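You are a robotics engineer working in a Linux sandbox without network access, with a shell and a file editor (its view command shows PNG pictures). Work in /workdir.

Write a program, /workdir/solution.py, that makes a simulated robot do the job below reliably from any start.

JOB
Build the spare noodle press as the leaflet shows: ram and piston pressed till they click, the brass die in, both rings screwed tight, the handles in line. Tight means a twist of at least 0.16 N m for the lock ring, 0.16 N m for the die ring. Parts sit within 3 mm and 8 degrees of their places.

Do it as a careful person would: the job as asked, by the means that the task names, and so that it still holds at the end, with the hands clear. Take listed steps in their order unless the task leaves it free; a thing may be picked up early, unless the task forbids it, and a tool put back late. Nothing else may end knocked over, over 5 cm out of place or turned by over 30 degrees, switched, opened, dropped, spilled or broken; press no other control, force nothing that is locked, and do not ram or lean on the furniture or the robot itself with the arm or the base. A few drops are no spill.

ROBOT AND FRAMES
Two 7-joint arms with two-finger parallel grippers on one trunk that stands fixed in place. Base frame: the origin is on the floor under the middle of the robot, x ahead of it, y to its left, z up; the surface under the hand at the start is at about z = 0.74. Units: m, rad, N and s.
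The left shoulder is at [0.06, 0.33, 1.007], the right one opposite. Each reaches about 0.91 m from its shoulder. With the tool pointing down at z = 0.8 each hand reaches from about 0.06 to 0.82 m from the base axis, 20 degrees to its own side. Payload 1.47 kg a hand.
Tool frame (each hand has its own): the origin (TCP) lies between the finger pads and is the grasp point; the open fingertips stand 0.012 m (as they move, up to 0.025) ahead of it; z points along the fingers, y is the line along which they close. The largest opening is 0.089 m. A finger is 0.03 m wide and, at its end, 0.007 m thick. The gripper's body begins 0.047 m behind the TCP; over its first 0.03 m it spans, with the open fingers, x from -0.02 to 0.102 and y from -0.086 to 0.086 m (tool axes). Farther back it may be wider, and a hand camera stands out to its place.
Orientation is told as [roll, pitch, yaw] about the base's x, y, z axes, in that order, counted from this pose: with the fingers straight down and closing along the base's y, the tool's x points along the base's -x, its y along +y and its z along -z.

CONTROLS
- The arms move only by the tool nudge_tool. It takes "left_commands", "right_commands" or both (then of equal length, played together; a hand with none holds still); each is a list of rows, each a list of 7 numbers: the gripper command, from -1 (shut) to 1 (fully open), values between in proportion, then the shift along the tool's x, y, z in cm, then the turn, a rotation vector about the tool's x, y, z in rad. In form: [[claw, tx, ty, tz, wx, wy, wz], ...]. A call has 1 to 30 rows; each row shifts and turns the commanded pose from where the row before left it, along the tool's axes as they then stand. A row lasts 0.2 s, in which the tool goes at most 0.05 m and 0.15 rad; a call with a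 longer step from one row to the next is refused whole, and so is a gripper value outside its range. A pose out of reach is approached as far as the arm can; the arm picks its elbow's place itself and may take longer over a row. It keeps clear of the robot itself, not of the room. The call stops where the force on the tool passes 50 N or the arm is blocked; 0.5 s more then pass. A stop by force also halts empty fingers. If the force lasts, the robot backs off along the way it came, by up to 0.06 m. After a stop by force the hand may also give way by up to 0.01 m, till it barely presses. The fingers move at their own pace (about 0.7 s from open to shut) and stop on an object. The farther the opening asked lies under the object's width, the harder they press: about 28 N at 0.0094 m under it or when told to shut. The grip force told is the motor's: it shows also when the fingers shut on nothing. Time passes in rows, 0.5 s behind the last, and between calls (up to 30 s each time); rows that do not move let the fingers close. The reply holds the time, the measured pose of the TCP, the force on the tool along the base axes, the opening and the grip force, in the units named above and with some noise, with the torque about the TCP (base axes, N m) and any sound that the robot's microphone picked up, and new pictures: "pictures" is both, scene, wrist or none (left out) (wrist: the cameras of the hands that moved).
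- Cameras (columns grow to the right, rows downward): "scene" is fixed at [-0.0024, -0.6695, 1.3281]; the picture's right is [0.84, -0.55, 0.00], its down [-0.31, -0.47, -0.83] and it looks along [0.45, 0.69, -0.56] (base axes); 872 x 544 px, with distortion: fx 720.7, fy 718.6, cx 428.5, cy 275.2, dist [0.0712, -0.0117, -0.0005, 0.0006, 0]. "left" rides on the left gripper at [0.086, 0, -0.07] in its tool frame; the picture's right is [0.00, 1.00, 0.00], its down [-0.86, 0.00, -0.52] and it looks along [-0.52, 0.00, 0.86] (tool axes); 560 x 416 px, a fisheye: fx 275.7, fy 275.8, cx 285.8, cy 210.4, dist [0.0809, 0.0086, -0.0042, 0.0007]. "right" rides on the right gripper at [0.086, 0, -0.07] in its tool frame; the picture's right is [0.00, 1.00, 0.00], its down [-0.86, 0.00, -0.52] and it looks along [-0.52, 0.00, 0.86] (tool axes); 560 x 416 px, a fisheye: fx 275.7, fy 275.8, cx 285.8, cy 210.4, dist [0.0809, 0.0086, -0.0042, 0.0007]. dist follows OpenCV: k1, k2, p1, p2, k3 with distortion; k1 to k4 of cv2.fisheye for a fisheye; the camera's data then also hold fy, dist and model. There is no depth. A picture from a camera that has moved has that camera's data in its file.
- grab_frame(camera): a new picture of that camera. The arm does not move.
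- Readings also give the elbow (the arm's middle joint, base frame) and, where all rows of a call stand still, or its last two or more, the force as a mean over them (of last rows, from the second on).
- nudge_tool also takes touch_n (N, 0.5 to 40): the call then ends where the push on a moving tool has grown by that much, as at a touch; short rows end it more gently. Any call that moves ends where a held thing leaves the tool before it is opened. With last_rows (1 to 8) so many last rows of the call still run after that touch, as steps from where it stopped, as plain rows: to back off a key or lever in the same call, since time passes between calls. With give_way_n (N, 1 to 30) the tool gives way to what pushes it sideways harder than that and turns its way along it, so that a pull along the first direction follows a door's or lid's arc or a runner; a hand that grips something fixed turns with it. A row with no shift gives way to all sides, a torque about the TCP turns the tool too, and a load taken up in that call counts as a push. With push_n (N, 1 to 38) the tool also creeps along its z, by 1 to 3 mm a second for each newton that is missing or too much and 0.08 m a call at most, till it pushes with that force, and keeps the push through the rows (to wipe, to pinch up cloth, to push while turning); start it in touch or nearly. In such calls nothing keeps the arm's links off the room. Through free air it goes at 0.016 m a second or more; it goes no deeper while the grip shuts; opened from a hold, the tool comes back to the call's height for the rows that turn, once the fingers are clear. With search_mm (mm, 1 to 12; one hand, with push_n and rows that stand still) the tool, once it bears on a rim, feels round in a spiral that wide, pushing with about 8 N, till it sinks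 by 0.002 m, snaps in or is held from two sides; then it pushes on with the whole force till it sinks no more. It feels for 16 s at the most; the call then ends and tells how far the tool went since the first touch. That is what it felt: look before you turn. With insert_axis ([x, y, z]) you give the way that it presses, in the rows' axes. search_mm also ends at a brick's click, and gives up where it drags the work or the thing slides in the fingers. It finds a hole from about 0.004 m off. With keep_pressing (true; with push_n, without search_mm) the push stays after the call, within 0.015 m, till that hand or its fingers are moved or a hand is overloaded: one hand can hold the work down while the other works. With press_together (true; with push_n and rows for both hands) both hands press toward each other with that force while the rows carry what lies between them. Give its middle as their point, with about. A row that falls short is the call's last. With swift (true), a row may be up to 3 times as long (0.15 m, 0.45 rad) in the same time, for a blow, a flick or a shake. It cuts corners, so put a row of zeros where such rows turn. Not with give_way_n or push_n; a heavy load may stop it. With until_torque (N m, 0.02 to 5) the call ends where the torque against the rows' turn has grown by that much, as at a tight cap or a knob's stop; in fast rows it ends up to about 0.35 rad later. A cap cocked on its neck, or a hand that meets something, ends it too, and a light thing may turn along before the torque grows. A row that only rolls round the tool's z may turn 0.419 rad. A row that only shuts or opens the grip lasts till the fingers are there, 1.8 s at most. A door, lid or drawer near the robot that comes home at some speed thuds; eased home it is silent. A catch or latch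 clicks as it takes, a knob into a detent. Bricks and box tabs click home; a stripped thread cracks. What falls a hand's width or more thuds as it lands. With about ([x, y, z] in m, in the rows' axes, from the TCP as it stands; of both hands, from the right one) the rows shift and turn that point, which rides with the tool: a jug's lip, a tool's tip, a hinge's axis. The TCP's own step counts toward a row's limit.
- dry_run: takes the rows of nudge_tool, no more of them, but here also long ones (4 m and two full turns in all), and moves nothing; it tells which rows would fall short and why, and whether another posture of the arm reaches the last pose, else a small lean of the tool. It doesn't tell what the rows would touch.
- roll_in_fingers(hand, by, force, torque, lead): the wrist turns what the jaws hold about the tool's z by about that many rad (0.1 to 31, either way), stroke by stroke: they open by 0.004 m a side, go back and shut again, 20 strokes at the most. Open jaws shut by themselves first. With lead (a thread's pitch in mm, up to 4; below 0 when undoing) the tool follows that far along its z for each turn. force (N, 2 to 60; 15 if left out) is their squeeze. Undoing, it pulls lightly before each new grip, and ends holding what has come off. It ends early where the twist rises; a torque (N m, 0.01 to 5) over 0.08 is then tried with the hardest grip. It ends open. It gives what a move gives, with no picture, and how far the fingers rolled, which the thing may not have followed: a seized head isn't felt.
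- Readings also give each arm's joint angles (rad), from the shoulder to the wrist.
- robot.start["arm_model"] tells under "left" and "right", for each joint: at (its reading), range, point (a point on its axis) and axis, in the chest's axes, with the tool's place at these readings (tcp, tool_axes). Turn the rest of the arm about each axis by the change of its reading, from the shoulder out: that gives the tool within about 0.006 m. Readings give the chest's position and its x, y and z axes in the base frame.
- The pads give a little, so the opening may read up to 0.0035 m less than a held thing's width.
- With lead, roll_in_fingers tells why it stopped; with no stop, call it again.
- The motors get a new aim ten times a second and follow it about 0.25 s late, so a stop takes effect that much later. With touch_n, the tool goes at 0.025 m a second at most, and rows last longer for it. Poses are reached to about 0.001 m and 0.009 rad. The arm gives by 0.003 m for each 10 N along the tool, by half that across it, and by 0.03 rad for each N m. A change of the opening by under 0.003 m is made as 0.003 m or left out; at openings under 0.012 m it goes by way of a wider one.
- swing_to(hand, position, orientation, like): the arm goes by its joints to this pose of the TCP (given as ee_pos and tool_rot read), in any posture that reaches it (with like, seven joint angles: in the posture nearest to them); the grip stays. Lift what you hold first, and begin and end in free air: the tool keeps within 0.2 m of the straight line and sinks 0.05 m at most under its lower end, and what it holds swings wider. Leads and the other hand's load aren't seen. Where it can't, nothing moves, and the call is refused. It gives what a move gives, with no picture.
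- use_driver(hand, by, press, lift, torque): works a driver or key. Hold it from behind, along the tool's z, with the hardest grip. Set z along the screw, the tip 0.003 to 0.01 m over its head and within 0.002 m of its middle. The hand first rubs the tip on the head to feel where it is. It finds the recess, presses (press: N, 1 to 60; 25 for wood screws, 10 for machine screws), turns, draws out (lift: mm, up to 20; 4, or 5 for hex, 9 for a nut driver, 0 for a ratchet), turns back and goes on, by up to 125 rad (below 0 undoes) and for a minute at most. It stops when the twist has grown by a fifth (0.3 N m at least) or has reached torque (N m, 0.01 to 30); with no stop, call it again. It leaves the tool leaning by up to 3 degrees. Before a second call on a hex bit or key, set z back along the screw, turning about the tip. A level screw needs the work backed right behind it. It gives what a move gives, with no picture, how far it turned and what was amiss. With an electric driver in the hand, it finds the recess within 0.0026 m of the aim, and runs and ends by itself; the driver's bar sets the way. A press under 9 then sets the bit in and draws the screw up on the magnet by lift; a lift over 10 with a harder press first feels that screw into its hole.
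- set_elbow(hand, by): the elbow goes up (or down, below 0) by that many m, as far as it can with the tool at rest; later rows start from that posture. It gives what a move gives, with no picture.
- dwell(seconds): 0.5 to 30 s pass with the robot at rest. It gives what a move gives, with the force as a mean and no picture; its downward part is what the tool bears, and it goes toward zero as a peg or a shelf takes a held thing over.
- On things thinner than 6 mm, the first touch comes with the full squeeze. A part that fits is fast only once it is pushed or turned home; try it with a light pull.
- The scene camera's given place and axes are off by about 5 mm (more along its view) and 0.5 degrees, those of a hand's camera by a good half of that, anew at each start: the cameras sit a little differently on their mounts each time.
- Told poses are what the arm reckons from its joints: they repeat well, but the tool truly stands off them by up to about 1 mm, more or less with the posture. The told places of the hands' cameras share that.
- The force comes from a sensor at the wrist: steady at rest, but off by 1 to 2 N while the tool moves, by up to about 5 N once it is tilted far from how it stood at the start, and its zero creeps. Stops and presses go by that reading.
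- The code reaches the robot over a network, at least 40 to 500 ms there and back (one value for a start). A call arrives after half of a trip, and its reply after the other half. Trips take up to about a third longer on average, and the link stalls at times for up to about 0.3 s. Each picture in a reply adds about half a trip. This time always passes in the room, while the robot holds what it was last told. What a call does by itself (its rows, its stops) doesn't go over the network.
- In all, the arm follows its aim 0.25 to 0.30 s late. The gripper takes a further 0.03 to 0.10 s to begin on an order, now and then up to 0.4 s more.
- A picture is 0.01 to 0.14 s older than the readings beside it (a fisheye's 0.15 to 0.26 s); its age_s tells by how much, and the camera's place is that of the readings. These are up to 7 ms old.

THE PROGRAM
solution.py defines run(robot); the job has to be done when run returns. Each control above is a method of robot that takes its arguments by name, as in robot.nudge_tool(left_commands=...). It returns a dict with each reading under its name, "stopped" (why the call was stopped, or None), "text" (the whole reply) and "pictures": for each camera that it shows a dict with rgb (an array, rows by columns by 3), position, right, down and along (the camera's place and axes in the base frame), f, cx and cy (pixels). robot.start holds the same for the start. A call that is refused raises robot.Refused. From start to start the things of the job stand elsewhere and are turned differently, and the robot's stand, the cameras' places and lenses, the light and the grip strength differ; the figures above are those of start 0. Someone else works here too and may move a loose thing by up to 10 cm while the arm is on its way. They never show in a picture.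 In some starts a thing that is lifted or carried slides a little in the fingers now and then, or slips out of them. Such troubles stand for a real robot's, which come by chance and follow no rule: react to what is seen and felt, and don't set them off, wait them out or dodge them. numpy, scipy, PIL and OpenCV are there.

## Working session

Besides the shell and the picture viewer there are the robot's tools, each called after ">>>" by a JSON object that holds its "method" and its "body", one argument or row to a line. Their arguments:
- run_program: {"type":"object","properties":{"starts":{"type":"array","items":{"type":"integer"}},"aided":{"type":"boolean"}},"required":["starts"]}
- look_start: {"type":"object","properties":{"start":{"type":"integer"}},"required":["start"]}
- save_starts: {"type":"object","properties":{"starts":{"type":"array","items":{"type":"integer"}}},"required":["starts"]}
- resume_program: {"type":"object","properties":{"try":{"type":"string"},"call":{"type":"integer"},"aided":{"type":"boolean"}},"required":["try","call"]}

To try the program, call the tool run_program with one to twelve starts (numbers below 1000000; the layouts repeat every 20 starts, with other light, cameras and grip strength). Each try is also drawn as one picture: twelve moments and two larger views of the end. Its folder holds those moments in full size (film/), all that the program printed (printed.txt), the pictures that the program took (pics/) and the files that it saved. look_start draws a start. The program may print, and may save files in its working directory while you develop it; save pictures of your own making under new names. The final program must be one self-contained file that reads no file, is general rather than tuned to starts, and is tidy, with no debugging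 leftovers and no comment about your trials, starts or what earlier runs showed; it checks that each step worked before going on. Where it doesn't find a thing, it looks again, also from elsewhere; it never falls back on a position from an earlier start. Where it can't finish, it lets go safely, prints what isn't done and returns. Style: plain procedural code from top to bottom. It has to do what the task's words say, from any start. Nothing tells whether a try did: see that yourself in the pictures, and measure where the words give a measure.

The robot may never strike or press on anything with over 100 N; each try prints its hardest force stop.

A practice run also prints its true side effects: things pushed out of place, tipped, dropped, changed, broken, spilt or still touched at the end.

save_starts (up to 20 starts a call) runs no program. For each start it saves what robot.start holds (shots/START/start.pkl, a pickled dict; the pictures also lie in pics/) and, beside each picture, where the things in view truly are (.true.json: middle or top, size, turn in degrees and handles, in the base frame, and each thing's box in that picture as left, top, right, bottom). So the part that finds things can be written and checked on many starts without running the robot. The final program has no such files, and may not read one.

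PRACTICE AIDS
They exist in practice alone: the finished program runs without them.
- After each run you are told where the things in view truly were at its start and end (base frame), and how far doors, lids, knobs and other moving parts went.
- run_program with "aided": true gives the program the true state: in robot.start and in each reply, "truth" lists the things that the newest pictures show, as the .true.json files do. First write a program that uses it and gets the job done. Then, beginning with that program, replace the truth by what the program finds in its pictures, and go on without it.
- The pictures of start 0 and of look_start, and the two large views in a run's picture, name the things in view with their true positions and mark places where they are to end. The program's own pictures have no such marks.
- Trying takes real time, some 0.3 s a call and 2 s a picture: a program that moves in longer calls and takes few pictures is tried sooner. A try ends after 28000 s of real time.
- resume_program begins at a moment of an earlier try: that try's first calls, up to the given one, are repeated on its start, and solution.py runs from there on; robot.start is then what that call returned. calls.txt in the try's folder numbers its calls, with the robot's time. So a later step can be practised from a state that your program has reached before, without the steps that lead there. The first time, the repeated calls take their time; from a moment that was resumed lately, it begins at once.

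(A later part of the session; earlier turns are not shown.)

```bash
        play(w, hand, [w.aim[hand]] * 8, push_n=force)
        show(w, hand, 'press foot %.4f' % foot_height(w))  # DBG
        clicked = 'heard' in w.reply['text']
        if clicked:
            break
    move(w, hand, w.aim[hand][0] + 0.004 * UP, step=0.002)
    return clicked


def put_on(w):
    """Sets the load on the press."""
    name, hand = w.load.name, w.load.hand
    part, (centre, turn) = PARTS[name], w.parts['pale']
    sides = bearing(turn[:, 0]) + np.array([0, np.pi]) if name == 'dark' else np.radians(np.arange(0, 360, 15))
    spheres, obstacles = hand_spheres(part['width'] + 0.02), posts(w, without=w.built)
    side = max(sides, key=lambda side: pose_merit(hand, *holding_pose(w, centre + part['stops'] * UP, side), spheres, obstacles)
               - 0.001 * abs(wrap(side - camera_side(w.aim[hand][1]))))
    aside = 0.07 * level(side + np.pi / 2) if name == 'dark' else -0.025 * level(side)
    travel(w, hand, *holding_pose(w, centre + (part['meets'] + 0.03) * UP + aside, side))
    view = look(w, hand)
    check_load(w, view)
    track_press(w, view)
    for nudge in ((0, 0), (1, 0), (-1, 0), (0, 1), (0, -1)):
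        foot = w.parts['pale'][0] + 0.0013 * (nudge[0] * level(side) + nudge[1] * level(side + np.pi / 2))
        move(w, hand, *holding_pose(w, foot + (part['meets'] + 0.01) * UP, side), step=0.02)
        settle(w, hand)
        if DEBUG and nudge == (0, 0): look(w, hand); log('  over', name, relative_error(w, name))  # DBG
        height = lower(w, part['stops'] - 0.006 * (name != 'dark'))
        if height < max(part['stops'] + 0.0025, part['meets'] - 0.008):
            break
        log('TROUBLE rim', name, height)  # DBG
        rise(w, hand, part['meets'] + 0.006 - height, step=0.005)
    else:
        raise Mishap(title(name) + ' does not go on')
    if name in SNAP_FITS and not press_home(w):
        raise Mishap(title(name) + ' did not click')
    let_go(w, hand)
    move(w, hand, at_height(w.aim[hand][0], 0.93))
    w.built[name] = part['home']
    place_press(w, *w.parts['pale'])
    check_seated(w, look(w, hand), name)


def check_seated(w, view, name):
    """A part that stands too high would seem to be off the press's axis."""
    handle = top_handle(w)
    place_press(w, *track(w, view, handle, w.parts[handle]))
    other = 'barrel' if name == 'dark' else name
    off = apart(track(w, view, other, w.parts[other], 0.003)[0], w.parts[handle][0])
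    log('  seated', name, '%.1f' % (1000 * off))  # DBG
    if off > 0.004:
        log('TROUBLE seated', name, off)  # DBG


def add_part(w, name):
    upright = w.parts[name][1][2, 2] > 0.7
    pick_up(w, name)
    if not upright:
        hand_over(w)
    put_on(w)


# ---------------------------------------------------------------- screwing

def screw(w, name):
    """One hand pinches both handles in line at one end, and the other screws the ring tight."""
    centre, turn = w.parts['dark']
    _, holder, end = plan_holder(centre, bearing(turn[:, 0]), posts(w, without=w.built))
    hand = OTHER[holder]
    park(w, hand)
    pos, rot = holder_pose(centre, end)
    travel(w, holder, pos - 0.09 * rot[:, 2], rot, 0.07)
    if move(w, holder, pos, step=0.005, touch_n=6) or not 0.024 < set_fingers(w, holder, 0) < 0.034:
        raise Mishap('the handles could not be pinched in line')
    show(w, holder, 'holding')  # DBG
    travel(w, hand, at_height(centre, 0.94), tool_rot(bearing(centre - shoulder(hand)) + 1.5), PARTS[name]['width'] + 0.014)
    track_press(w, look(w, hand))
    start = w.parts[name][0] + (PARTS[name]['grip'] - 0.002) * UP
    move(w, hand, at_height(start, 0.93))
    if move(w, hand, start, step=0.005, touch_n=6):
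        raise Mishap('the fingers met something near ' + title(name))
    for _ in range(3):
        w.reply = w.robot.roll_in_fingers(hand=hand, by=20, force=20, torque=TORQUES[name], lead=3)
        show(w, hand, 'rolled')  # DBG
        if w.reply['stopped']:
            break
    tight = 'torque asked for' in w.reply['text']
    w.aim[hand] = measured(w, hand)
    w.claw[hand] = 2 * w.reply[hand + '_finger_gap'] / FULL_OPENING - 1
    log('  sank %.4f' % (start[2] - w.aim[hand][0][2]))  # DBG
    w.built[name] = PARTS[name]['home'] - THREAD_TRAVEL
    place_press(w, *w.parts['dark'])
    move(w, hand, at_height(w.aim[hand][0], 0.94))
    check_seated(w, look(w, hand), name)
    park(w, hand)
    let_go(w, holder)
    move(w, holder, w.aim[holder][0] - 0.09 * rot[:, 2], step=0.02)
    if not tight:
        raise Mishap(title(name) + ' did not come tight')


# ---------------------------------------------------------------- the job

def clear_hands(w):
    """Puts down what is held, lets go and lifts both hands."""
    if w.load is not None and abs(w.reply[w.load.hand + '_finger_gap'] - PARTS[w.load.name]['width']) > 0.008:
        w.load = None
    for hand in sorted(SIDE, key=lambda hand: -w.aim[hand][1][2, 2]  * -1):
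        if w.load is None or w.load.hand != hand:
            let_go(w, hand)
        if w.aim[hand][1][2, 2] < -0.5:
            rise(w, hand, max(0.03, 0.93 - w.aim[hand][0][2]), step=0.02)
        point_down(w, hand)
    if w.load is not None:
        park(w, OTHER[w.load.hand])
        put_aside(w)


def persist(w, step, name):
    """Does a step; after a mishap it clears the hands, looks again and starts the step anew."""
    for attempt in range(6):
        try:
            if attempt:
                clear_hands(w)
            if attempt or name not in w.parts:
                survey(w, ['pale', name])
            if step is add_part and name in w.built:
                return
            return step(w, name)
        except Mishap as mishap:
            print(f'{mishap}; looking again')
            log('TROUBLE', mishap, w.reply['time'], truth_of(w, name))  # DBG
    raise Impasse('too many mishaps with ' + title(name))


def run(robot):
    w = SimpleNamespace(robot=robot, reply=robot.start, aim={}, claw={}, cameras={}, parts={}, built={}, load=None,
                        scenery=np.zeros((0, 4)), room=None, blocked=[])
    for hand in SIDE:
        w.aim[hand], w.claw[hand], w.cameras[hand] = measured(w, hand), 1.0, told_camera(w, hand)
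    try:
        survey(w, list(PARTS), calibrate_cameras(w))
        for name in PARTS:
            persist(w, (lambda w, name: choose_site(w)) if name == 'pale' else add_part, name)
            if name in TORQUES:
                persist(w, screw, name)
        for hand in SIDE:
            park(w, hand)
        print('done')
    except Impasse as impasse:
        print(impasse)
    finally:  # DBG
        dump(w)  # DBG
E
cat > p9_debug.py <<'E'


import pickle, builtins, warnings, sys, time
warnings.simplefilter('ignore')
np.set_printoptions(precision=3, suppress=True, linewidth=250, legacy='1.25')
NAMES={'pale wooden handle':'pale','dark wooden handle':'dark','pipe barrel':'barrel','ribbed sleeve':'sleeve','brass noodle die':'die','wooden ram':'ram','piston head':'piston','lock ring':'lock','die ring':'cap','slotted ribbon die':'slot','leaflet':'leaflet'}
DEBUG=True
LOG=[]; LOGF=open('log.txt','w'); TRUTH={}; MAPS=[]
def log(*a):
    s=' '.join(map(str,a)).replace('\n',' ')
    builtins.print(s,file=LOGF,flush=True)
    if 'TROUBLE' in s and 'stop' not in s[:13]: builtins.print(s[:130])
def print(*a):
    log('PRINT',*a)
    if 'looking again' not in str(a): builtins.print(*a)
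def record(w,hand):
    T={NAMES.get(t['name'],t['name']):t for t in w.reply.get('truth',[])}
    TRUTH.clear(); TRUTH.update(T)
    f=sys._getframe(2); tag=f.f_code.co_name+' '+str(f.f_locals.get('name',''))
    log('look',len(LOG),tag,hand,'t',w.reply['time'],'cpu %.0f'%time.process_time())
    LOG.append(dict(tag=tag,hand=hand,pos=measured(w,hand)[0],R=measured(w,hand)[1],pic=w.reply['pictures'][hand],truth=T,gap=w.reply[hand+'_finger_gap'],load=None if w.load is None else dict(vars(w.load)),parts=dict(w.parts),time=w.reply['time']))
def error(w,name,pose):
    if name not in TRUTH: return None
    side=camera_side(LOG[-1]['R']); A=np.array([level(side),level(side+np.pi/2),UP])
    return (1000*A@(middle_of(name,pose)-TRUTH[name]['centre'])).round(1), TRUTH[name]['tilt']
def relative_error(w,name):
    last=list(w.built)[-1]
    if name in TRUTH and last in TRUTH:
        side=camera_side(LOG[-1]['R']); A=np.array([level(side),level(side+np.pi/2)])
        return (1000*A@(np.array(TRUTH[name]['centre'])-TRUTH[last]['centre'])).round(1), TRUTH[name]['tilt']
def truth_of(w,name):
    T={NAMES.get(t['name'],t['name']):t for t in w.reply.get('truth',[])}
    return (T[name]['centre'],T[name]['tilt']) if name in T else ''
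def show(w,h,tag=''):
    r=w.reply; log('  ',tag,'t',r['time'],h[0],r[h+'_ee_pos'],'F',r[h+'_contact_force'],'T',r[h+'_torque'],'gap',r[h+'_finger_gap'],r[h+'_grasp_force'],'q7',r[h+'_joint angles'][6],(r['stopped'] or '')[:70],' | '.join(l for l in r['text'].split('\n') if not l.startswith(('time','left_','right_','chest','left joints','right joints','stopped in row')))[:250])
def draw_map(w,grid,bare,tops):
    im=np.zeros(bare.shape+(3,),np.uint8); im[bare]=(60,130,60); im=cv2.resize(im,None,fx=5,fy=5,interpolation=cv2.INTER_NEAREST)
    px=lambda x,y:(int((y-AREA[0][1])*500+2),int((x-AREA[0][0])*500+2))
    for x,y,t,r in posts(w): cv2.circle(im,px(x,y),max(1,int(r*500)),(255,int(min(255,(t-TABLE)*900)),int(min(255,(t-TABLE)*900))),-1)
    for n,p in w.parts.items(): cv2.putText(im,n,px(*p[0][:2]),0,.45,(0,255,255),1)
    cv2.imwrite('map%d.png'%len(MAPS),im); MAPS.append(1)
def dump(w):
    log('end',w.reply['time'],'cpu %.0f'%time.process_time())
    pickle.dump(LOG,open('data.pkl','wb'))
    pickle.dump({h:SimpleNamespace(**{**vars(c),'lens':{k:v for k,v in c.lens.items() if k!='rgb'}}) for h,c in w.cameras.items()},open('cams.pkl','wb'))
E
cat > mk.sh <<'E'
cd /workdir/dev; cat p1_head.py p2_motion.py p3_camera.py p4_fit.py p5_find.py p6_survey.py p7_pick.py p8_build.py p9_debug.py > ../solution.py; python -m pyflakes ../solution.py 2>/dev/null || python -m py_compile ../solution.py; wc -l ../solution.py
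E
sh mk.sh; df -h /workdir | tail -1; du -sh /workdir/runs
```

```text
1311 ../solution.py
/dev/vda        252G  3.8G   78G   5% /
2.3G	/workdir/runs
```

>>> {"method": "run_program", "body": {
  "starts": [62],
  "aided": true
}}

```text
start 62: the program ran to its end; ended at 595 s after 279 calls; force stops 0; side effects: none; picture: runs/022_start62/film.png
truly, at the start (base frame, m): pale wooden handle middle [0.461, 0.082, 0.749], turned 166.0 degrees; pipe barrel middle [0.431, -0.102, 0.792], turned 18.0 degrees; dark wooden handle middle [0.322, 0.317, 0.749], turned -111.0 degrees; ribbed sleeve middle [0.566, -0.104, 0.759], turned -82.0 degrees; brass noodle die middle [0.557, -0.368, 0.747], turned 37.0 degrees; wooden ram middle [0.51, 0.308, 0.754], turned 116.0 degrees; piston head middle [0.602, 0.221, 0.748], turned 162.0 degrees; lock ring middle [0.297, -0.039, 0.748], turned 151.0 degrees; die ring middle [0.624, 0.292, 0.751], turned -8.0 degrees; slotted ribbon die middle [0.34, -0.27, 0.747], turned -60.0 degrees; leaflet middle [0.764, -0.014, 0.873], turned -93.0 degrees
truly, at the end (base frame, m): pale wooden handle middle [0.462, 0.083, 0.749], turned 168.0 degrees; pipe barrel middle [0.462, 0.084, 0.81], turned -115.0 degrees; dark wooden handle middle [0.463, 0.084, 0.773], turned 169.0 degrees; ribbed sleeve middle [0.462, 0.084, 0.801], turned -81.0 degrees; brass noodle die middle [0.462, 0.084, 0.863], turned 39.0 degrees; lock ring middle [0.462, 0.084, 0.828], turned 4.0 degrees; die ring middle [0.462, 0.084, 0.863], turned -21.0 degrees; pink mesh rack middle [0.335, -0.465, 0.75], turned -90.0 degrees; bamboo spacer middle [0.28, -0.65, 0.757], turned -90.0 degrees; slotted ribbon die middle [0.34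, -0.27, 0.747], turned -60.0 degrees; pink mesh rack middle [0.535, -0.535, 0.75], turned -70.0 degrees; tower foot middle [0.43, -0.75, 0.796], turned -90.0 degrees
TROUBLE rim ram 0.014524857815083836
done
```

```bash
cd /workdir/dev; wc -l p*.py; cat mk.sh; cat p1_head.py p2_motion.py
```

```text
  149 p1_head.py
  192 p2_motion.py
  137 p3_camera.py
  113 p4_fit.py
  107 p5_find.py
  100 p6_survey.py
  225 p7_pick.py
  243 p8_build.py
   45 p9_debug.py
 1311 total
cd /workdir/dev; cat p1_head.py p2_motion.py p3_camera.py p4_fit.py p5_find.py p6_survey.py p7_pick.py p8_build.py p9_debug.py > ../solution.py; python -m pyflakes ../solution.py 2>/dev/null || python -m py_compile ../solution.py; wc -l ../solution.py
"""Builds the noodle press of the leaflet with two arms.

The hand cameras calibrate themselves on the table's pattern and survey the table.
Each part is then looked at closely, picked up, measured in the fingers, set on the
press by feel and checked. One hand pinches the handles in line while the other
screws a ring tight. After a mishap the hands let go, look again and redo the step.

A pose is a pair (position, rotation matrix) in the base frame. A part's pose has
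its origin in the middle of its foot, z along its axis and x along a handle.
"""
from types import SimpleNamespace

import cv2
import numpy as np
from scipy.optimize import least_squares
from scipy.spatial.transform import Rotation

TABLE = 0.74
AREA = ((0.15, -0.62), (0.9, 1.2))  # corner and size of the searched part of the table
UP = np.array([0.0, 0.0, 1.0])
SIDE = {'left': 1, 'right': -1}
OTHER = {'left': 'right', 'right': 'left'}
TOOL_DOWN = np.diag([-1.0, 1.0, -1.0])
FULL_OPENING = 0.089

# In the leaflet's order. width: between the fingers; grip: the TCP's height over the foot.
# The foot's height over the table as the part meets the press, is let go, and is home.
PARTS = {
    'pale': dict(radius=0.034, height=0.018, width=0.066, grip=0.025, meets=0.0, stops=0.0, home=0.0),
    'ram': dict(radius=0.014, height=0.100, width=0.028, grip=0.096, meets=0.018, stops=0.007, home=0.006),
    'piston': dict(radius=0.015, height=0.016, width=0.030, grip=0.028, meets=0.106, stops=0.105, home=0.098),
    'barrel': dict(radius=0.026, height=0.104, width=0.037, grip=0.102, meets=0.114, stops=0.018, home=0.018),
    'dark': dict(radius=0.034, height=0.018, width=0.066, grip=0.025, meets=0.122, stops=0.052, home=0.024),
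    'sleeve': dict(radius=0.023, height=0.038, width=0.046, grip=0.043, meets=0.122, stops=0.042, home=0.042),
    'lock': dict(radius=0.0245, height=0.016, width=0.049, grip=0.026, meets=0.122, stops=0.086, home=0.086),
    'die': dict(radius=0.019, height=0.015, width=0.038, grip=0.028, meets=0.122, stops=0.118, home=0.116),
    'cap': dict(radius=0.024, height=0.022, width=0.048, grip=0.030, meets=0.131, stops=0.118, home=0.118),
}
TITLES = {'pale': 'pale handle', 'dark': 'dark handle', 'lock': 'lock ring', 'die': 'brass die', 'cap': 'die ring'}
HANDLES = ('pale', 'dark')
SNAP_FITS = ('ram', 'piston')
REVERSIBLE = ('dark', 'sleeve', 'lock')
FLIPPABLE = ('piston', 'die', 'cap')
TORQUES = {'lock': 0.5, 'cap': 0.26}  # the die ring's stays well under the lock ring's, which it would undo
THREAD_TRAVEL = 0.006

# cylinders from the foot up: bottom, top, radius, bore
SHAPES = {
    'pale': [(0, 0.006, 0.033, 0), (0.006, 0.018, 0.033, 0.0142)],
    'ram': [(0, 0.092, 0.014, 0), (0.092, 0.100, 0.0055, 0)],
    'piston': [(0, 0.009, 0.0149, 0.0057), (0.009, 0.013, 0.0149, 0), (0.013, 0.016, 0.0134, 0)],
    'barrel': [(0, 0.006, 0.026, 0.0155), (0.006, 0.104, 0.0185, 0.0155)],
    'dark': [(0, 0.018, 0.033, 0.0192)],
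    'sleeve': [(0, 0.038, 0.023, 0.019)],
    'lock': [(0, 0.016, 0.0245, 0.019)],
    'die': [(0, 0.006, 0.015, 0), (0.006, 0.015, 0.019, 0)],
    'cap': [(0, 0.018, 0.024, 0.0195), (0.018, 0.022, 0.024, 0.013)],
}
# distances from a handle's middle, and its half width there
HANDLE_SHAPE = ([0.0, 0.02, 0.03, 0.057, 0.085, 0.13], [0.033, 0.030, 0.026, 0.017, 0.014, 0.013])
# log(red / green), log(blue / green) and log brightness, all counted from the table's
COLOURS = {
    'pale': (0.33, -0.11, 0.39), 'ram': (0.46, -0.30, 0.2), 'piston': (0.19, 0.17, -0.59),
    'barrel': (0.18, 0.14, 0.0), 'dark': (0.53, 0.03, -0.21), 'sleeve': (0.21, 0.12, 0.54),
    'lock': (1.11, 0.19, -0.1), 'die': (0.46, -0.77, 0.0), 'cap': (-0.61, -0.72, -0.08),
    'paper': (0.22, 0.12, 0.7),
}
ACROSS = np.arange(-30, 30.1, 0.5)  # pixels across a contour at which edges are sought
SHARP = 0.38  # the least mean edge strength of a part that is really there

# stations of the left hand, mirrored for the right: x, y, z and the bearing of the camera
SURVEY = [(0.58, 0.0, 1.04, 3.5), (0.58, 0.24, 1.04, 3.85), (0.36, 0.24, 1.04, 3.85), (0.36, 0.0, 1.04, 3.5)]
SWEEP = [(0.44, 0.1, 1.04, -0.5), (0.48, 0.04, 1.0, 1.05), (0.44, 0.1, 0.92, 1.05), (0.47, 0.04, 0.92, -0.5),
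         (0.46, 0.08, 0.92, -2.1)]
ELSEWHERE = [(0.34, 0.1, 1.0, -0.3), (0.36, 0.4, 1.0, -1.6), (0.64, 0.38, 1.04, 3.6), (0.66, 0.2, 1.08, 3.3),
             (0.48, 0.12, 0.98, 3.6)]


class Mishap(Exception):
    """A step did not go as planned, and may be tried again."""


class Impasse(Exception):
    """The job can't be finished."""


def title(name):
    return 'the ' + TITLES.get(name, name)


# ---------------------------------------------------------------- geometry

def spin(vector):
    return Rotation.from_rotvec(vector).as_matrix()


def turn_between(rot_from, rot_to):
    return Rotation.from_matrix(rot_to @ rot_from.T).as_rotvec()


def align(axis, goal):
    """The least turn that brings this axis to the goal."""
    normal = np.cross(axis, goal)
    return spin(normal / (np.linalg.norm(normal) + 1e-12) * np.arccos(np.clip(np.dot(axis, goal), -1, 1)))


def wrap(angle):
    return (angle + np.pi) % (2 * np.pi) - np.pi


def bearing(vector):
    return np.arctan2(vector[1], vector[0])


def level(angle):
    return np.array([np.cos(angle), np.sin(angle), 0.0])


def at_height(pos, z):
    return np.array([pos[0], pos[1], z])


def apart(a, b):
    return np.hypot(a[0] - b[0], a[1] - b[1])


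def relative(frame, pose):
    return frame[1].T @ (pose[0] - frame[0]), frame[1].T @ pose[1]


def absolute(frame, pose):
    return frame[0] + frame[1] @ pose[0], frame[1] @ pose[1]


def middle_of(name, pose):
    return pose[0] + PARTS[name]['height'] / 2 * pose[1][:, 2]


def is_lying(pose):
    return bool(abs(pose[1][2, 2]) < 0.7)


def tool_rot(side, pitch=0.0, roll=0.0):
    """Fingers down with the camera at this bearing, then leant about the tool's y and x."""
    return spin(UP * (side + np.pi)) @ TOOL_DOWN @ spin([0, pitch, 0]) @ spin([roll, 0, 0])


def camera_side(rot):
    return bearing(rot[:, 1]) + np.pi / 2

# ---------------------------------------------------------------- moving the arms

def measured(w, hand):
    rot = Rotation.from_euler('xyz', w.reply[hand + '_tool_rot']).as_matrix() @ TOOL_DOWN
    return np.array(w.reply[hand + '_ee_pos']), rot


def play(w, hand, poses, **options):
    """Takes the tool through these poses, a row each. Returns why it stopped, or None."""
    for first in range(0, len(poses), 30):
        pos, rot = w.aim[hand]
        rows = []
        for next_pos, next_rot in poses[first:first + 30]:
            row = [w.claw[hand], *(100 * rot.T @ (next_pos - pos)), *(rot.T @ turn_between(rot, next_rot))]
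            rows.append([float(value) for value in row])
            pos, rot = next_pos, next_rot
        w.reply = w.robot.nudge_tool(**{hand + '_commands': rows}, **options)
        w.aim[hand] = (pos, rot)
        if w.reply['stopped'] or 'push_n' in options:
            w.aim[hand] = measured(w, hand)
        if w.reply['stopped'] and 'touch_n' not in options:  # DBG
            log('TROUBLE stop', w.reply['time'], hand, w.aim[hand][0], w.reply[hand + '_finger_gap'], w.reply['stopped'][:90], [l for l in w.reply['text'].split('\n') if 'heard' in l])  # DBG
        if w.reply['stopped']:
            return w.reply['stopped']
    return None


def line(start, goal, step=0.04, swivel=0.0):
    """Poses from start to goal; swivel is the share of the turn that is about the vertical."""
    rest = turn_between(start[1], spin(-swivel * UP) @ goal[1])
    count = max(np.linalg.norm(goal[0] - start[0]) / step, (abs(swivel) + np.linalg.norm(rest)) / 0.14)
    count = max(1, int(np.ceil(count - 1e-6)))
    return [(start[0] + t * (goal[0] - start[0]), spin(t * swivel * UP) @ spin(t * rest) @ start[1])
            for t in np.arange(1, count + 1) / count]


def move(w, hand, pos, rot=None, step=0.04, **options):
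    goal = (np.array(pos, float), w.aim[hand][1] if rot is None else rot)
    return play(w, hand, line(w.aim[hand], goal, step), **options)


def rise(w, hand, height, step=0.03):
    move(w, hand, w.aim[hand][0] + height * UP, step=step)


def swing(w, hand, pos, rot, like=None):
    """Goes by the joints to this pose; returns whether the arm found a way."""
    angles = Rotation.from_matrix(rot @ TOOL_DOWN).as_euler('xyz')
    try:
        w.reply = w.robot.swing_to(hand=hand, position=[float(v) for v in pos], orientation=[float(v) for v in angles],
                                   like=[float(v) for v in like or w.reply[hand + '_joint angles']])
    except w.robot.Refused as refusal:  # DBG
        log('TROUBLE swing refused', hand, pos, refusal)  # DBG
        return False  # DBG
    except w.robot.Refused:
        return False
    w.aim[hand] = measured(w, hand) if w.reply['stopped'] else (np.array(pos, float), rot)
    return not w.reply['stopped']


def settle(w, hand):
    """In free air, removes the error that stops and pushes leave between aim and tool."""
    pos, rot = measured(w, hand)
    aim_pos, aim_rot = w.aim[hand]
    if np.linalg.norm(pos - aim_pos) > 0.02:
        w.aim[hand] = (pos, rot)
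        raise Mishap(f'the {hand} arm fell short')
    if np.linalg.norm(pos - aim_pos) > 0.0009 or np.linalg.norm(turn_between(rot, aim_rot)) > 0.01:
        swing(w, hand, aim_pos, aim_rot)


def set_fingers(w, hand, opening):
    """Sets the opening (0 shuts with full force) and returns the gap that results."""
    w.claw[hand] = float(np.clip(2 * opening / FULL_OPENING - 1, -1, 1))
    play(w, hand, [w.aim[hand]])
    return w.reply[hand + '_finger_gap']


def shoulder(hand):
    return np.array([0.06, 0.33 * SIDE[hand], 1.007])


def stretch(hand, pos, rot):
    """Distance from the shoulder to the wrist; the arm is straight at 0.725."""
    return np.linalg.norm(pos - 0.247 * rot[:, 2] - shoulder(hand))


def wrist_twist(hand, pos, rot):
    """How far the camera is turned from pointing away from the shoulder."""
    return wrap(camera_side(rot) - bearing(pos - shoulder(hand)))


def best_swivel(w, hand, pos, rot):
    """The turn about the vertical to this pose that keeps the last joint in its range."""
    now_pos, now_rot = w.aim[hand]
    joint = w.reply[hand + '_joint angles'][6]
    arm_turn = bearing(pos - shoulder(hand)) - bearing(now_pos - shoulder(hand))
    least = wrap(camera_side(rot) - camera_side(now_rot))
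    return min(least + 2 * np.pi * np.arange(-1, 2), key=lambda a: abs(joint + SIDE[hand] * (a - arm_turn)))


# ---------------------------------------------------------------- keeping clear of things

def hand_spheres(opening):
    """The hand as rows of x, y, z and radius in the tool frame."""
    half = opening / 2
    side = [(0.009, half + 0.004, 0.016, 0.006), (-0.009, half + 0.004, 0.016, 0.006),
            (0, half + 0.006, -0.008, 0.015), (0, half + 0.022, -0.06, 0.022), (0, 0.03, -0.12, 0.045)]
    middle = [(0, 0, -0.075, 0.028), (0, 0, -0.19, 0.055), (0, 0, -0.25, 0.07),
              (0.086, 0, -0.072, 0.024), (0.05, 0, -0.11, 0.02)]
    return np.array(side + [(x, -y, z, r) for x, y, z, r in side] + middle)


def part_spheres(name, pose):
    """A part as rows of x, y, z and radius in the frame that its pose is given in."""
    part = PARTS[name]
    if name in HANDLES:
        along = np.linspace(-0.12, 0.12, 17)
        points = np.outer(along, [1, 0, 0]) + part['height'] / 2 * UP
        radii = np.interp(abs(along), *HANDLE_SHAPE)
    else:
        inset = min(0.01, part['height'] / 2)
        points = np.outer(np.linspace(inset, part['height'] - inset, 5), UP)
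        radii = np.full(5, part['radius'])
    return np.c_[pose[0] + points @ pose[1].T, radii]


def posts(w, without=()):
    """Everything on the table as upright posts: rows of x, y, top and radius."""
    rows = [w.scenery]
    for name, pose in w.parts.items():
        if name not in without:
            top = PARTS[name]['radius'] if is_lying(pose) else min(0.01, PARTS[name]['height'] / 2)
            rows.append(part_spheres(name, pose) + [0, 0, top, 0])
    return np.vstack(rows)


def gaps_to(spheres, pose, obstacles):
    """For each sphere at this pose and each post near it, how far its centre is beside and above the post."""
    centres = pose[0] + spheres[:, :3] @ pose[1].T
    near = obstacles[np.hypot(*(obstacles[:, :2] - pose[0][:2]).T) < 0.3]
    return np.linalg.norm(centres[:, None, :2] - near[:, :2], axis=2) - near[:, 3], centres[:, 2:] - near[:, 2]


def clearance(spheres, pose, obstacles):
    beside, above = gaps_to(spheres, pose, obstacles)
    return (np.where(above > 0, np.hypot(np.maximum(beside, 0), above), beside) - spheres[:, 3:]).min(initial=0.1)


def lift_needed(spheres, pose, obstacles):
    beside, above = gaps_to(spheres, pose, obstacles)
    overlap = (spheres[:, 3:] + 0.02) ** 2 - np.maximum(beside, 0) ** 2
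    return (np.sqrt(np.maximum(overlap, 0)) - above)[overlap > 0].max(initial=0)


def travel(w, hand, pos, rot, opening=None):
    """Goes up, across and down to this pose. A load is carried no higher than the things in the way ask for."""
    start, goal = w.aim[hand], (np.array(pos, float), rot)
    spheres = hand_spheres(max(w.reply[hand + '_finger_gap'], opening or 0))
    loaded = w.load is not None and w.load.hand == hand
    if loaded:
        spheres = np.vstack([spheres, part_spheres(w.load.name, w.load.pose)])
    obstacles, swivel = posts(w), best_swivel(w, hand, *goal)
    base = (min if loaded else max)(start[0][2], goal[0][2])
    first, last = (at_height(start[0], base), start[1]), (at_height(goal[0], base), rot)
    routes = []
    for back in (0.0, 0.08, 0.16):
        via = ((first[0] + last[0]) / 2 - [back, 0, 0], spin(swivel / 2 * UP) @ start[1])
        across = [first] + line(first, via, swivel=swivel / 2) + line(via, last, swivel=swivel / 2)
        lifts = np.array([lift_needed(spheres, pose, obstacles) for pose in across])
        lifts[[0, -1]] = np.maximum(lifts[[0, -1]], [start[0][2] - base, goal[0][2] - base])
        rows_off = abs(np.arange(len(lifts))[:, None] - np.arange(len(lifts)))
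        lifts = (lifts - 0.025 * np.maximum(rows_off - 1, 0)).max(axis=1)
        across = [(place + lift * UP, turn) for (place, turn), lift in zip(across, lifts)]
        too_far = max(0, max(stretch(hand, *pose) for pose in across) - 0.715) + max(0, 0.25 - via[0][0])
        routes.append((lifts.max() + back + 50 * too_far, across))
    across = min(routes, key=lambda route: route[0])[1]
    if across[0][0][2] > start[0][2] + 0.002 and play(w, hand, line(start, across[0])):
        raise Mishap(f'the {hand} hand was stopped on its way up')
    if opening is not None:
        w.claw[hand] = 2 * opening / FULL_OPENING - 1
    if play(w, hand, line(w.aim[hand], across[1]) + across[2:] + line(across[-1], goal)):
        raise Mishap(f'the {hand} hand was stopped on its way')
    settle(w, hand)


def park(w, hand):
    pos = np.array([0.32, 0.46 * SIDE[hand], 1.02])
    if np.linalg.norm(w.aim[hand][0] - pos) > 0.02:
        travel(w, hand, pos, tool_rot(-1.7 * SIDE[hand]), FULL_OPENING)
```

```bash
cd /workdir/dev; cat p3_camera.py p4_fit.py p5_find.py
```

```text
# ---------------------------------------------------------------- the hand cameras

def told_camera(w, hand):
    """A hand camera's lens, and its place in the tool frame as the robot tells it."""
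    picture = w.reply['pictures'][hand]
    pos, rot = measured(w, hand)
    axes = np.array([picture['right'], picture['down'], picture['along']]).T
    return SimpleNamespace(lens=picture, offset=rot.T @ (picture['position'] - pos),
                           axes=Rotation.from_matrix(rot.T @ axes).as_matrix(), tint=np.zeros(3, np.float32))


def eye(view):
    pos, rot = view.tool
    return pos + rot @ view.camera.offset, rot @ view.camera.axes


def project(view, points):
    """The pixels that show these points of the base frame."""
    lens = view.camera.lens
    origin, axes = eye(view)
    local = (points - origin) @ axes
    sideways = np.hypot(local[..., 0], local[..., 1]) + 1e-12
    angle = np.arctan2(sideways, local[..., 2])
    scale = angle * np.polyval([*lens['dist'][::-1], 1], angle ** 2) / sideways
    return local[..., :2] * scale[..., None] * [lens['f'], lens['fy']] + [lens['cx'], lens['cy']]


def sample(image, pixels):
    grid = np.clip(pixels, -9, 9999).astype(np.float32).reshape(len(pixels), -1, 2)
    return cv2.remap(image, grid, None, cv2.INTER_LINEAR).reshape(pixels.shape[:-1] + image.shape[2:])


def fill(mask, view, points, value):
    cv2.fillConvexPoly(mask, cv2.convexHull(np.round(8 * project(view, points)).astype(np.int32)), value, shift=3)


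def tableness(colour):
    """For each pixel, from 0 to 1, how much it looks like the table."""
    chroma = cv2.GaussianBlur(colour[..., :2], (0, 0), 1.0)
    return np.clip((0.22 - np.hypot(chroma[..., 0], chroma[..., 1])) / 0.1, 0, 1)


def make_view(camera, tool, gap, rgb):
    """A picture as colours counted from the table's, with a mask of what the gripper doesn't hide."""
    logs = np.log(cv2.GaussianBlur(rgb.astype(np.float32), (0, 0), 0.7) + 4)
    colour = np.dstack([logs[..., 0] - logs[..., 1], logs[..., 2] - logs[..., 1], logs.mean(axis=2)]) - camera.tint
    view = SimpleNamespace(camera=camera, tool=tool, gap=gap, rgb=rgb, colour=colour, table=tableness(colour),
                           clear=np.zeros(rgb.shape[:2], np.float32))
    view.clear[3:385, 3:-3] = 1
    half = gap / 2
    finger = [(half, 0.023), (half + 0.012, 0.023), (half + 0.018, -0.005), (half, -0.047)]
    linkage = [(half + 0.003, -0.005), (half + 0.024, -0.005), (0.095, -0.04), (0.095, -0.06), (0.02, -0.06)]
    for side in (1, -1):
        for piece in (finger, linkage):
            corners = np.array([(x, side * y, z) for y, z in piece for x in (-0.017, 0.017)])
            fill(view.clear, view, tool[0] + corners @ tool[1].T, 0)
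    return view


def look(w, hand):
    play(w, hand, [w.aim[hand]], pictures='wrist')
    record(w, hand)  # DBG
    return make_view(w.cameras[hand], measured(w, hand), w.reply[hand + '_finger_gap'], w.reply['pictures'][hand]['rgb'])


def table_grid(corner, size, step):
    x, y = np.meshgrid(corner[0] + np.arange(0, size[0], step), corner[1] + np.arange(0, size[1], step), indexing='ij')
    return np.dstack([x, y, np.full(x.shape, TABLE)])


def table_pattern(view, grid):
    """The table's pattern as seen from above, and a mask of where this view shows it."""
    pixels = project(view, grid)
    light = sample(view.colour, pixels)[..., 2]
    pattern = cv2.GaussianBlur(light, (0, 0), 0.8) - cv2.GaussianBlur(light, (0, 0), 6)
    shown = sample(view.table * view.clear, pixels) > 0.1
    return np.clip(128 + 400 * pattern, 0, 255).astype(np.uint8), cv2.erode(shown.astype(np.uint8), np.ones((21, 21)))


def match_rays(views, grid, levels):
    """Finds the same spots of the table in pairs of views: (view, rays, other view, rays)."""
    tops = [table_pattern(view, grid) for view in views]
    matches = []
    for i, j in zip(*np.triu_indices(len(views), 1)):
        (first, first_shown), (second, second_shown) = tops[i], tops[j]
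        spots = cv2.goodFeaturesToTrack(first, 60, 0.05, 12, mask=first_shown & second_shown, blockSize=9)
        if spots is None:
            continue
        there, found, _ = cv2.calcOpticalFlowPyrLK(first, second, spots, None, winSize=(21, 21), maxLevel=levels)
        back = cv2.calcOpticalFlowPyrLK(second, first, there, None, winSize=(21, 21), maxLevel=levels)[0]
        good = (found[:, 0] > 0) & (np.linalg.norm(back - spots, axis=2)[:, 0] < 0.3)
        match = []
        for view, cells in ((views[i], spots), (views[j], there)):
            origin, axes = eye(view)
            match += [view, (grid[0, 0] + cells[good, 0] @ [grid[0, 1] - grid[0, 0], grid[1, 0] - grid[0, 0]] - origin) @ axes]
        matches.append(match)
    return matches


def table_hits(view, rays):
    origin, axes = eye(view)
    rays = rays @ axes.T
    return origin[:2] + rays[:, :2] * (TABLE - origin[2]) / rays[:, 2:]


def table_colour(views, patch):
    """The commonest colour that the views show on this patch."""
    seen = [sample(view.colour, project(view, patch))[sample(view.clear, project(view, patch)) == 1] for view in views]
    colours = np.vstack(seen)
    some = colours[::len(colours) // 300 + 1]
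    alike = np.linalg.norm(some[:, None, :2] - colours[:, :2], axis=2) < 0.12
    return np.median(colours[alike[alike.sum(axis=1).argmax()]], axis=0)


def renewed(views):
    return [make_view(view.camera, view.tool, view.gap, view.rgb) for view in views]


def calibrate(camera, views):
    """Corrects a camera's colour cast, and its mount till the views agree on the table; tells whether they do."""
    grid = table_grid(views[-1].tool[0] - 0.25, (0.5, 0.5), 0.001)
    camera.tint = camera.tint + table_colour(renewed(views), table_grid((0.4, -0.25), (0.2, 0.5), 0.008))
    views = renewed(views)
    offset, axes, change = camera.offset, camera.axes, np.zeros(6)

    def misfit(millis):
        camera.offset, camera.axes = offset + millis[:3] / 1000, spin(millis[3:] / 1000) @ axes
        gaps = [(table_hits(one, rays) - table_hits(other, other_rays)).ravel() for one, rays, other, other_rays in matches]
        return np.concatenate([0.05 * millis, *(1000 * gap for gap in gaps)])

    for levels in (2, 1):
        matches = match_rays(views, grid, levels)
        change = least_squares(misfit, change, loss='cauchy', f_scale=0.5).x
        errors = abs(misfit(change))
    log('calibrated', change, len(errors), np.median(errors), camera.tint)  # DBG
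    return len(errors) > 200 and np.median(errors) < 0.6

# ---------------------------------------------------------------- fitting parts to pictures

def solid(name, local):
    """Whether these points, given in the part's frame, lie within it."""
    x, y, z = np.moveaxis(local, -1, 0)
    radial = np.hypot(x, y)
    result = np.zeros(z.shape, bool)
    for bottom, top, radius, bore in SHAPES[name]:
        within = abs(y) + 0.002 < np.interp(abs(x) + 0.002, *HANDLE_SHAPE, right=0) if name in HANDLES else radial < radius
        result |= within & (radial >= bore) & (z > bottom) & (z < top)
    return result


def circle(radius, z, count=41):
    angles = np.linspace(0, 2 * np.pi, count)
    return np.c_[radius * np.cos(angles), radius * np.sin(angles), np.full(count, z)]


def contours(name, viewpoint):
    """The curves that a part shows to a viewpoint, all in the part's frame."""
    curves = []
    around = 1e-4 * np.array([[0, 1, 1], [0, 1, -1], [0, -1, 1], [0, -1, -1]])
    for bottom, top, radius, bore in SHAPES[name]:
        for size in [bore] * (bore > 0) + [radius] * (name not in HANDLES):
            curves += [circle(size, z) for z in (bottom, top) if solid(name, [0, size, z] + around).sum() == 1]
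        if name not in HANDLES:
            spread = np.arccos(min(1, radius / np.hypot(*viewpoint[:2])))
            heights = np.linspace(bottom, top, 2 + int((top - bottom) / 0.004))
            curves += [radius * level(bearing(viewpoint) + side * spread) + np.outer(heights, UP) for side in (1, -1)]
    for side in (1, -1) * (name in HANDLES):
        along = np.linspace(-0.13, 0.13, 41)
        widths = np.interp(abs(along), *HANDLE_SHAPE)
        rim = 0.009 + 0.005 * np.sign(viewpoint[2]) * np.sign(widths - side * viewpoint[1])
        end = 0.009 + 0.008 * np.sign(viewpoint[2]) * np.sign(0.13 - side * viewpoint[0])
        curves += [np.c_[along, side * widths, rim], np.linspace([side * 0.13, -0.012, end], [side * 0.13, 0.009, end], 8)]
    return curves


def visible_edges(view, name, pose, others):
    """Points on the part's contours that this view can see, and the contours' direction at each."""
    origin = eye(view)[0]
    curves = [pose[0] + curve @ pose[1].T for curve in contours(name, pose[1].T @ (origin - pose[0]))]
    points = np.vstack([curve[1:] for curve in curves])
    tangents = np.vstack([np.gradient(curve, axis=0)[1:] for curve in curves])
    shown = sample(view.clear, project(view, points)) == 1
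    sight = (origin - points) / np.linalg.norm(origin - points, axis=1, keepdims=True)
    rays = points[:, None] + sight[:, None] * np.arange(0.002, 0.12, 0.002)[:, None]
    for other, (pos, rot) in {**others, name: pose}.items():
        shown &= ~solid(other, (rays - pos) @ rot).any(axis=1)
    return points[shown], tangents[shown]


def edge_profiles(view, points, tangents):
    """How sharply the colour changes across each contour point, at ACROSS pixels from it."""
    pixels = project(view, points)
    along = project(view, points + 0.1 * tangents) - pixels
    along /= np.linalg.norm(along, axis=1, keepdims=True) + 1e-12
    normals = along[:, ::-1] * [1, -1]
    steps = np.r_[ACROSS[0] - 0.5, ACROSS, ACROSS[-1] + 0.5]
    taps = pixels[:, None, None] + steps[:, None, None] * normals[:, None, None] + np.array([[-2], [0], [2]]) * along[:, None, None]
    colours = sample(view.colour, taps).mean(axis=2)
    change = np.linalg.norm(colours[:, 2:] - colours[:, :-2], axis=2)
    shown = sample(view.clear, taps[:, 1:-1, 1]) == 1
    return np.where(shown, change / (change + 0.12), 0.2), normals


def fit(views, name, pose, freedom, others=None):
    """Moves a part till its contours lie on edges; returns the pose and the edges' mean strength.

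    Each row of freedom is a likely motion: a shift, and a turn about the part's middle.
    """
    random = np.random.default_rng(0)
    freedom, start, total = np.array(freedom, float), pose, np.zeros(len(freedom))
    middle = PARTS[name]['height'] / 2 * UP
    for spread in (1.3, 0.3):
        profiles, slopes = [], []
        for view in views:
            points, tangents = visible_edges(view, name, pose, others or {})
            if len(points) > 10:
                profile, normals = edge_profiles(view, points, tangents)
                motions = freedom[:, None, :3] + np.cross(freedom[:, None, 3:], points - pose[0] - pose[1] @ middle)
                slopes.append(((project(view, points + 0.01 * motions) - project(view, points)) * normals).sum(axis=2) / 0.01)
                profiles.append(profile)
        if not profiles:
            return pose, 0.0
        profiles, slopes = np.vstack(profiles), np.hstack(slopes)
        rows = np.arange(len(profiles), dtype=np.float32)
        best, scatter = np.zeros(len(freedom)), spread ** 2 * np.eye(len(freedom))
        for count in (2500, 400, 300, 200, 200):
            tries = np.vstack([best, random.multivariate_normal(best, scatter, count)])
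            columns = np.clip((tries @ slopes - ACROSS[0]) / 0.5, 0, len(ACROSS) - 1).astype(np.float32)
            strengths = cv2.remap(profiles, columns, np.tile(rows, (len(tries), 1)), cv2.INTER_LINEAR).mean(axis=1)
            ranked = np.argsort(0.004 * ((total + tries) ** 2).sum(axis=1) - strengths)[:20]
            best, strength = tries[ranked[0]], strengths[ranked[0]]
            scatter = (tries[ranked] - best).T @ (tries[ranked] - best) / 20
        total = total + best
        motion = total @ freedom
        rot = spin(motion[3:]) @ start[1]
        pose = (start[0] + start[1] @ middle + motion[:3] - rot @ middle, rot)
    return pose, strength


def on_table(name, pose, shift):
    """The freedom of a part to slide on a level surface, and to turn where that shows."""
    rows = [[shift, 0, 0, 0, 0, 0], [0, shift, 0, 0, 0, 0], [0, 0, 0, 0, 0, shift / (0.07 if name in HANDLES else 0.03)]]
    return rows if name in HANDLES or is_lying(pose) else rows[:2]


def in_fingers(rot, scale=1.0):
    """The freedom of a held part to slide and turn between the pads of a tool that is turned so."""
    shifts, turns = rot * [0.001, 0.0005, 0.0015], rot * [0.01, 0.03, 0.01]
    return scale * np.block([[shifts.T, np.zeros((3, 3))], [np.zeros((3, 3)), turns.T]])

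# ---------------------------------------------------------------- finding parts on the table

def likeness(view, name):
    """For each pixel, from 0 to 1, how much it has the colour of this part."""
    colour = np.array(COLOURS[name], np.float32)
    hue = 0.08 + 0.22 * np.linalg.norm(colour[:2] - COLOURS['paper'][:2])
    away = (cv2.GaussianBlur(view.colour, (0, 0), 1.0) - colour) / np.float32([hue, hue, 0.6])
    return (1 - view.table) / (1 + ((away ** 2).sum(axis=2) / 3) ** 2)


def resting_poses(name):
    """The ways in which a part can lie on the table, each with its middle over the origin."""
    height, radius = PARTS[name]['height'], PARTS[name]['radius']
    tilts = [0] + [np.pi] * (name in FLIPPABLE) + [np.pi / 2] * (name not in HANDLES)
    poses = []
    for tilt in tilts:
        lying = tilt == np.pi / 2
        sag = 0.076 * (lying and name == 'barrel')
        rot = spin([0, tilt + sag, 0] if lying else [tilt, 0, 0])
        poses.append(((TABLE + (radius - sag * height / 2 if lying else height / 2)) * UP - height / 2 * rot[:, 2], rot))
    return poses


def from_above(views, images, grid):
    """The mean of these images over the views that show each cell of the grid."""
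    total, weight = 0, 0.2
    for view, image in zip(views, images):
        pixels = project(view, grid)
        total, weight = total + sample(image * view.clear, pixels), weight + sample(view.clear, pixels)
    return total / weight


def guesses(views, likes, name, rest):
    """The likeliest poses of a part that rests in this way: its colour in its sections, and table all round."""
    top = 2 * (middle_of(name, rest)[2] - TABLE)
    heights = top * np.array([0.5] if is_lying(rest) or name in HANDLES else [0.05, 0.5, 0.95] if top > 0.03 else [0.7])
    reach = 0.14 if name in HANDLES else 0.072
    grid, patch = table_grid(*AREA, 0.004), table_grid([-reach - 0.0015] * 2, [2 * reach + 0.0035] * 2, 0.001)
    votes = [from_above(views, likes, grid + z * UP) for z in heights]
    table = from_above(views, [view.table for view in views], grid + top / 2 * UP)
    turns = np.radians(np.arange(0, 180, 12)) if name in HANDLES or is_lying(rest) else [0.0]
    responses = []
    for turn in turns:
        sections = [solid(name, (patch @ spin(turn * UP) + z * UP - rest[0]) @ rest[1]) for z in heights]
        sections = [cv2.resize(np.float32(s), None, fx=0.25, fy=0.25, interpolation=cv2.INTER_AREA) for s in sections]
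        body = cv2.morphologyEx(np.uint8(sum(sections) > 0.2), cv2.MORPH_CLOSE, np.ones((11, 11)))
        rim = cv2.dilate(body, np.ones((9, 9))) - cv2.dilate(body, np.ones((3, 3)))
        inside = np.mean([cv2.filter2D(vote, -1, s / s.sum()) for vote, s in zip(votes, sections)], axis=0)
        responses.append(inside * np.minimum(cv2.filter2D(table, -1, rim / rim.sum()), 0.7))
    best, ways = np.max(responses, axis=0), np.argmax(responses, axis=0)
    peaks = np.argwhere((best == cv2.dilate(best, np.ones((15, 15)))) & (best > max(0.1, 0.45 * best.max())))
    poses = []
    for i, j in sorted(peaks, key=lambda peak: -best[tuple(peak)])[:8]:
        for turn in turns[ways[i, j]] + np.array([0, np.pi][:1 + (is_lying(rest) and name not in REVERSIBLE)]):
            poses.append((at_height(grid[i, j], 0) + spin(turn * UP) @ rest[0], spin(turn * UP) @ rest[1]))
    return poses


def silhouette_match(view, like, name, pose):
    """How far the part's silhouette has its colour and is surrounded by table; 0 if it is out of sight."""
    body = np.zeros(like.shape, np.uint8)
    if name in HANDLES:
        corners = [[(x, side * y, z) for side in (1, -1) for z in (0.004, 0.014)] for x, y in zip(*HANDLE_SHAPE)]
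        pieces = [np.multiply(a + b, [side, 1, 1]) for a, b in zip(corners, corners[1:]) for side in (1, -1)]
    else:
        pieces = [np.vstack([circle(radius, bottom), circle(radius, top)]) for bottom, top, radius, _ in SHAPES[name]]
    for piece in pieces:
        fill(body, view, pose[0] + piece @ pose[1].T, 1)
    rim = (cv2.dilate(body, np.ones((11, 11))) > cv2.dilate(body, np.ones((3, 3)))) & (view.clear > 0)
    for bottom, top, _, bore in SHAPES[name]:
        if bore > 0:
            nearer = top if (eye(view)[0] - pose[0]) @ pose[1][:, 2] > top else bottom
            fill(body, view, pose[0] + circle(bore, nearer) @ pose[1].T, 0)
    shown = (body > 0) & (view.clear > 0)
    return like[shown].mean() * view.table[rim].mean() if shown.any() and rim.any() else 0.0


def in_sight(view, name, pose):
    spheres = part_spheres(name, pose)
    points = np.vstack([spheres[:, :3] + spheres[:, 3:] * level(angle) for angle in np.arange(4) * np.pi / 2])
    return sample(view.clear, project(view, points)).mean() > 0.75


def sighting(views, likes, name, guess):
    """Fits a guess to the nearest views that show it; returns a merit, 0 if the part isn't there, and the pose."""
    near = sorted((k for k, view in enumerate(views) if in_sight(view, name, guess)),
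                  key=lambda k: np.linalg.norm(eye(views[k])[0] - guess[0]))[:4]
    if max((silhouette_match(views[k], likes[k], name, guess) for k in near), default=0) < 0.2:
        return 0.0, guess
    pose, edges = fit([views[k] for k in near], name, guess, on_table(name, guess, 0.004))
    colour = np.mean(sorted(silhouette_match(views[k], likes[k], name, pose) for k in near)[len(near) // 3:])
    merit = colour + 2 * edges + 0.08 * (pose[1][2, 2] > 0.7)
    return merit if colour > 0.3 and edges > SHARP else 0.0, pose


def find(views, name, rests, others):
    """Looks all over the table for a part that rests in one of these ways; returns its pose, or None."""
    likes = [likeness(view, name) for view in views]
    taken = np.vstack([np.zeros((0, 4))] + [part_spheres(other, pose) for other, pose in others.items()])
    found = [(0.0, None)]
    for rest in rests:
        for guess in guesses(views, likes, name, rest):
            if (np.hypot(*(taken[:, :2] - middle_of(name, guess)[:2]).T) > taken[:, 3]).all():
                found.append(sighting(views, likes, name, guess))
    log('  find', name, [(round(float(m), 2), middle_of(name, p).round(3).tolist(), round(p[1][2, 2])) for m, p in sorted(found[1:], key=lambda f: -f[0])[:3]])  # DBG
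    return max(found, key=lambda sighted: sighted[0])[1]
```

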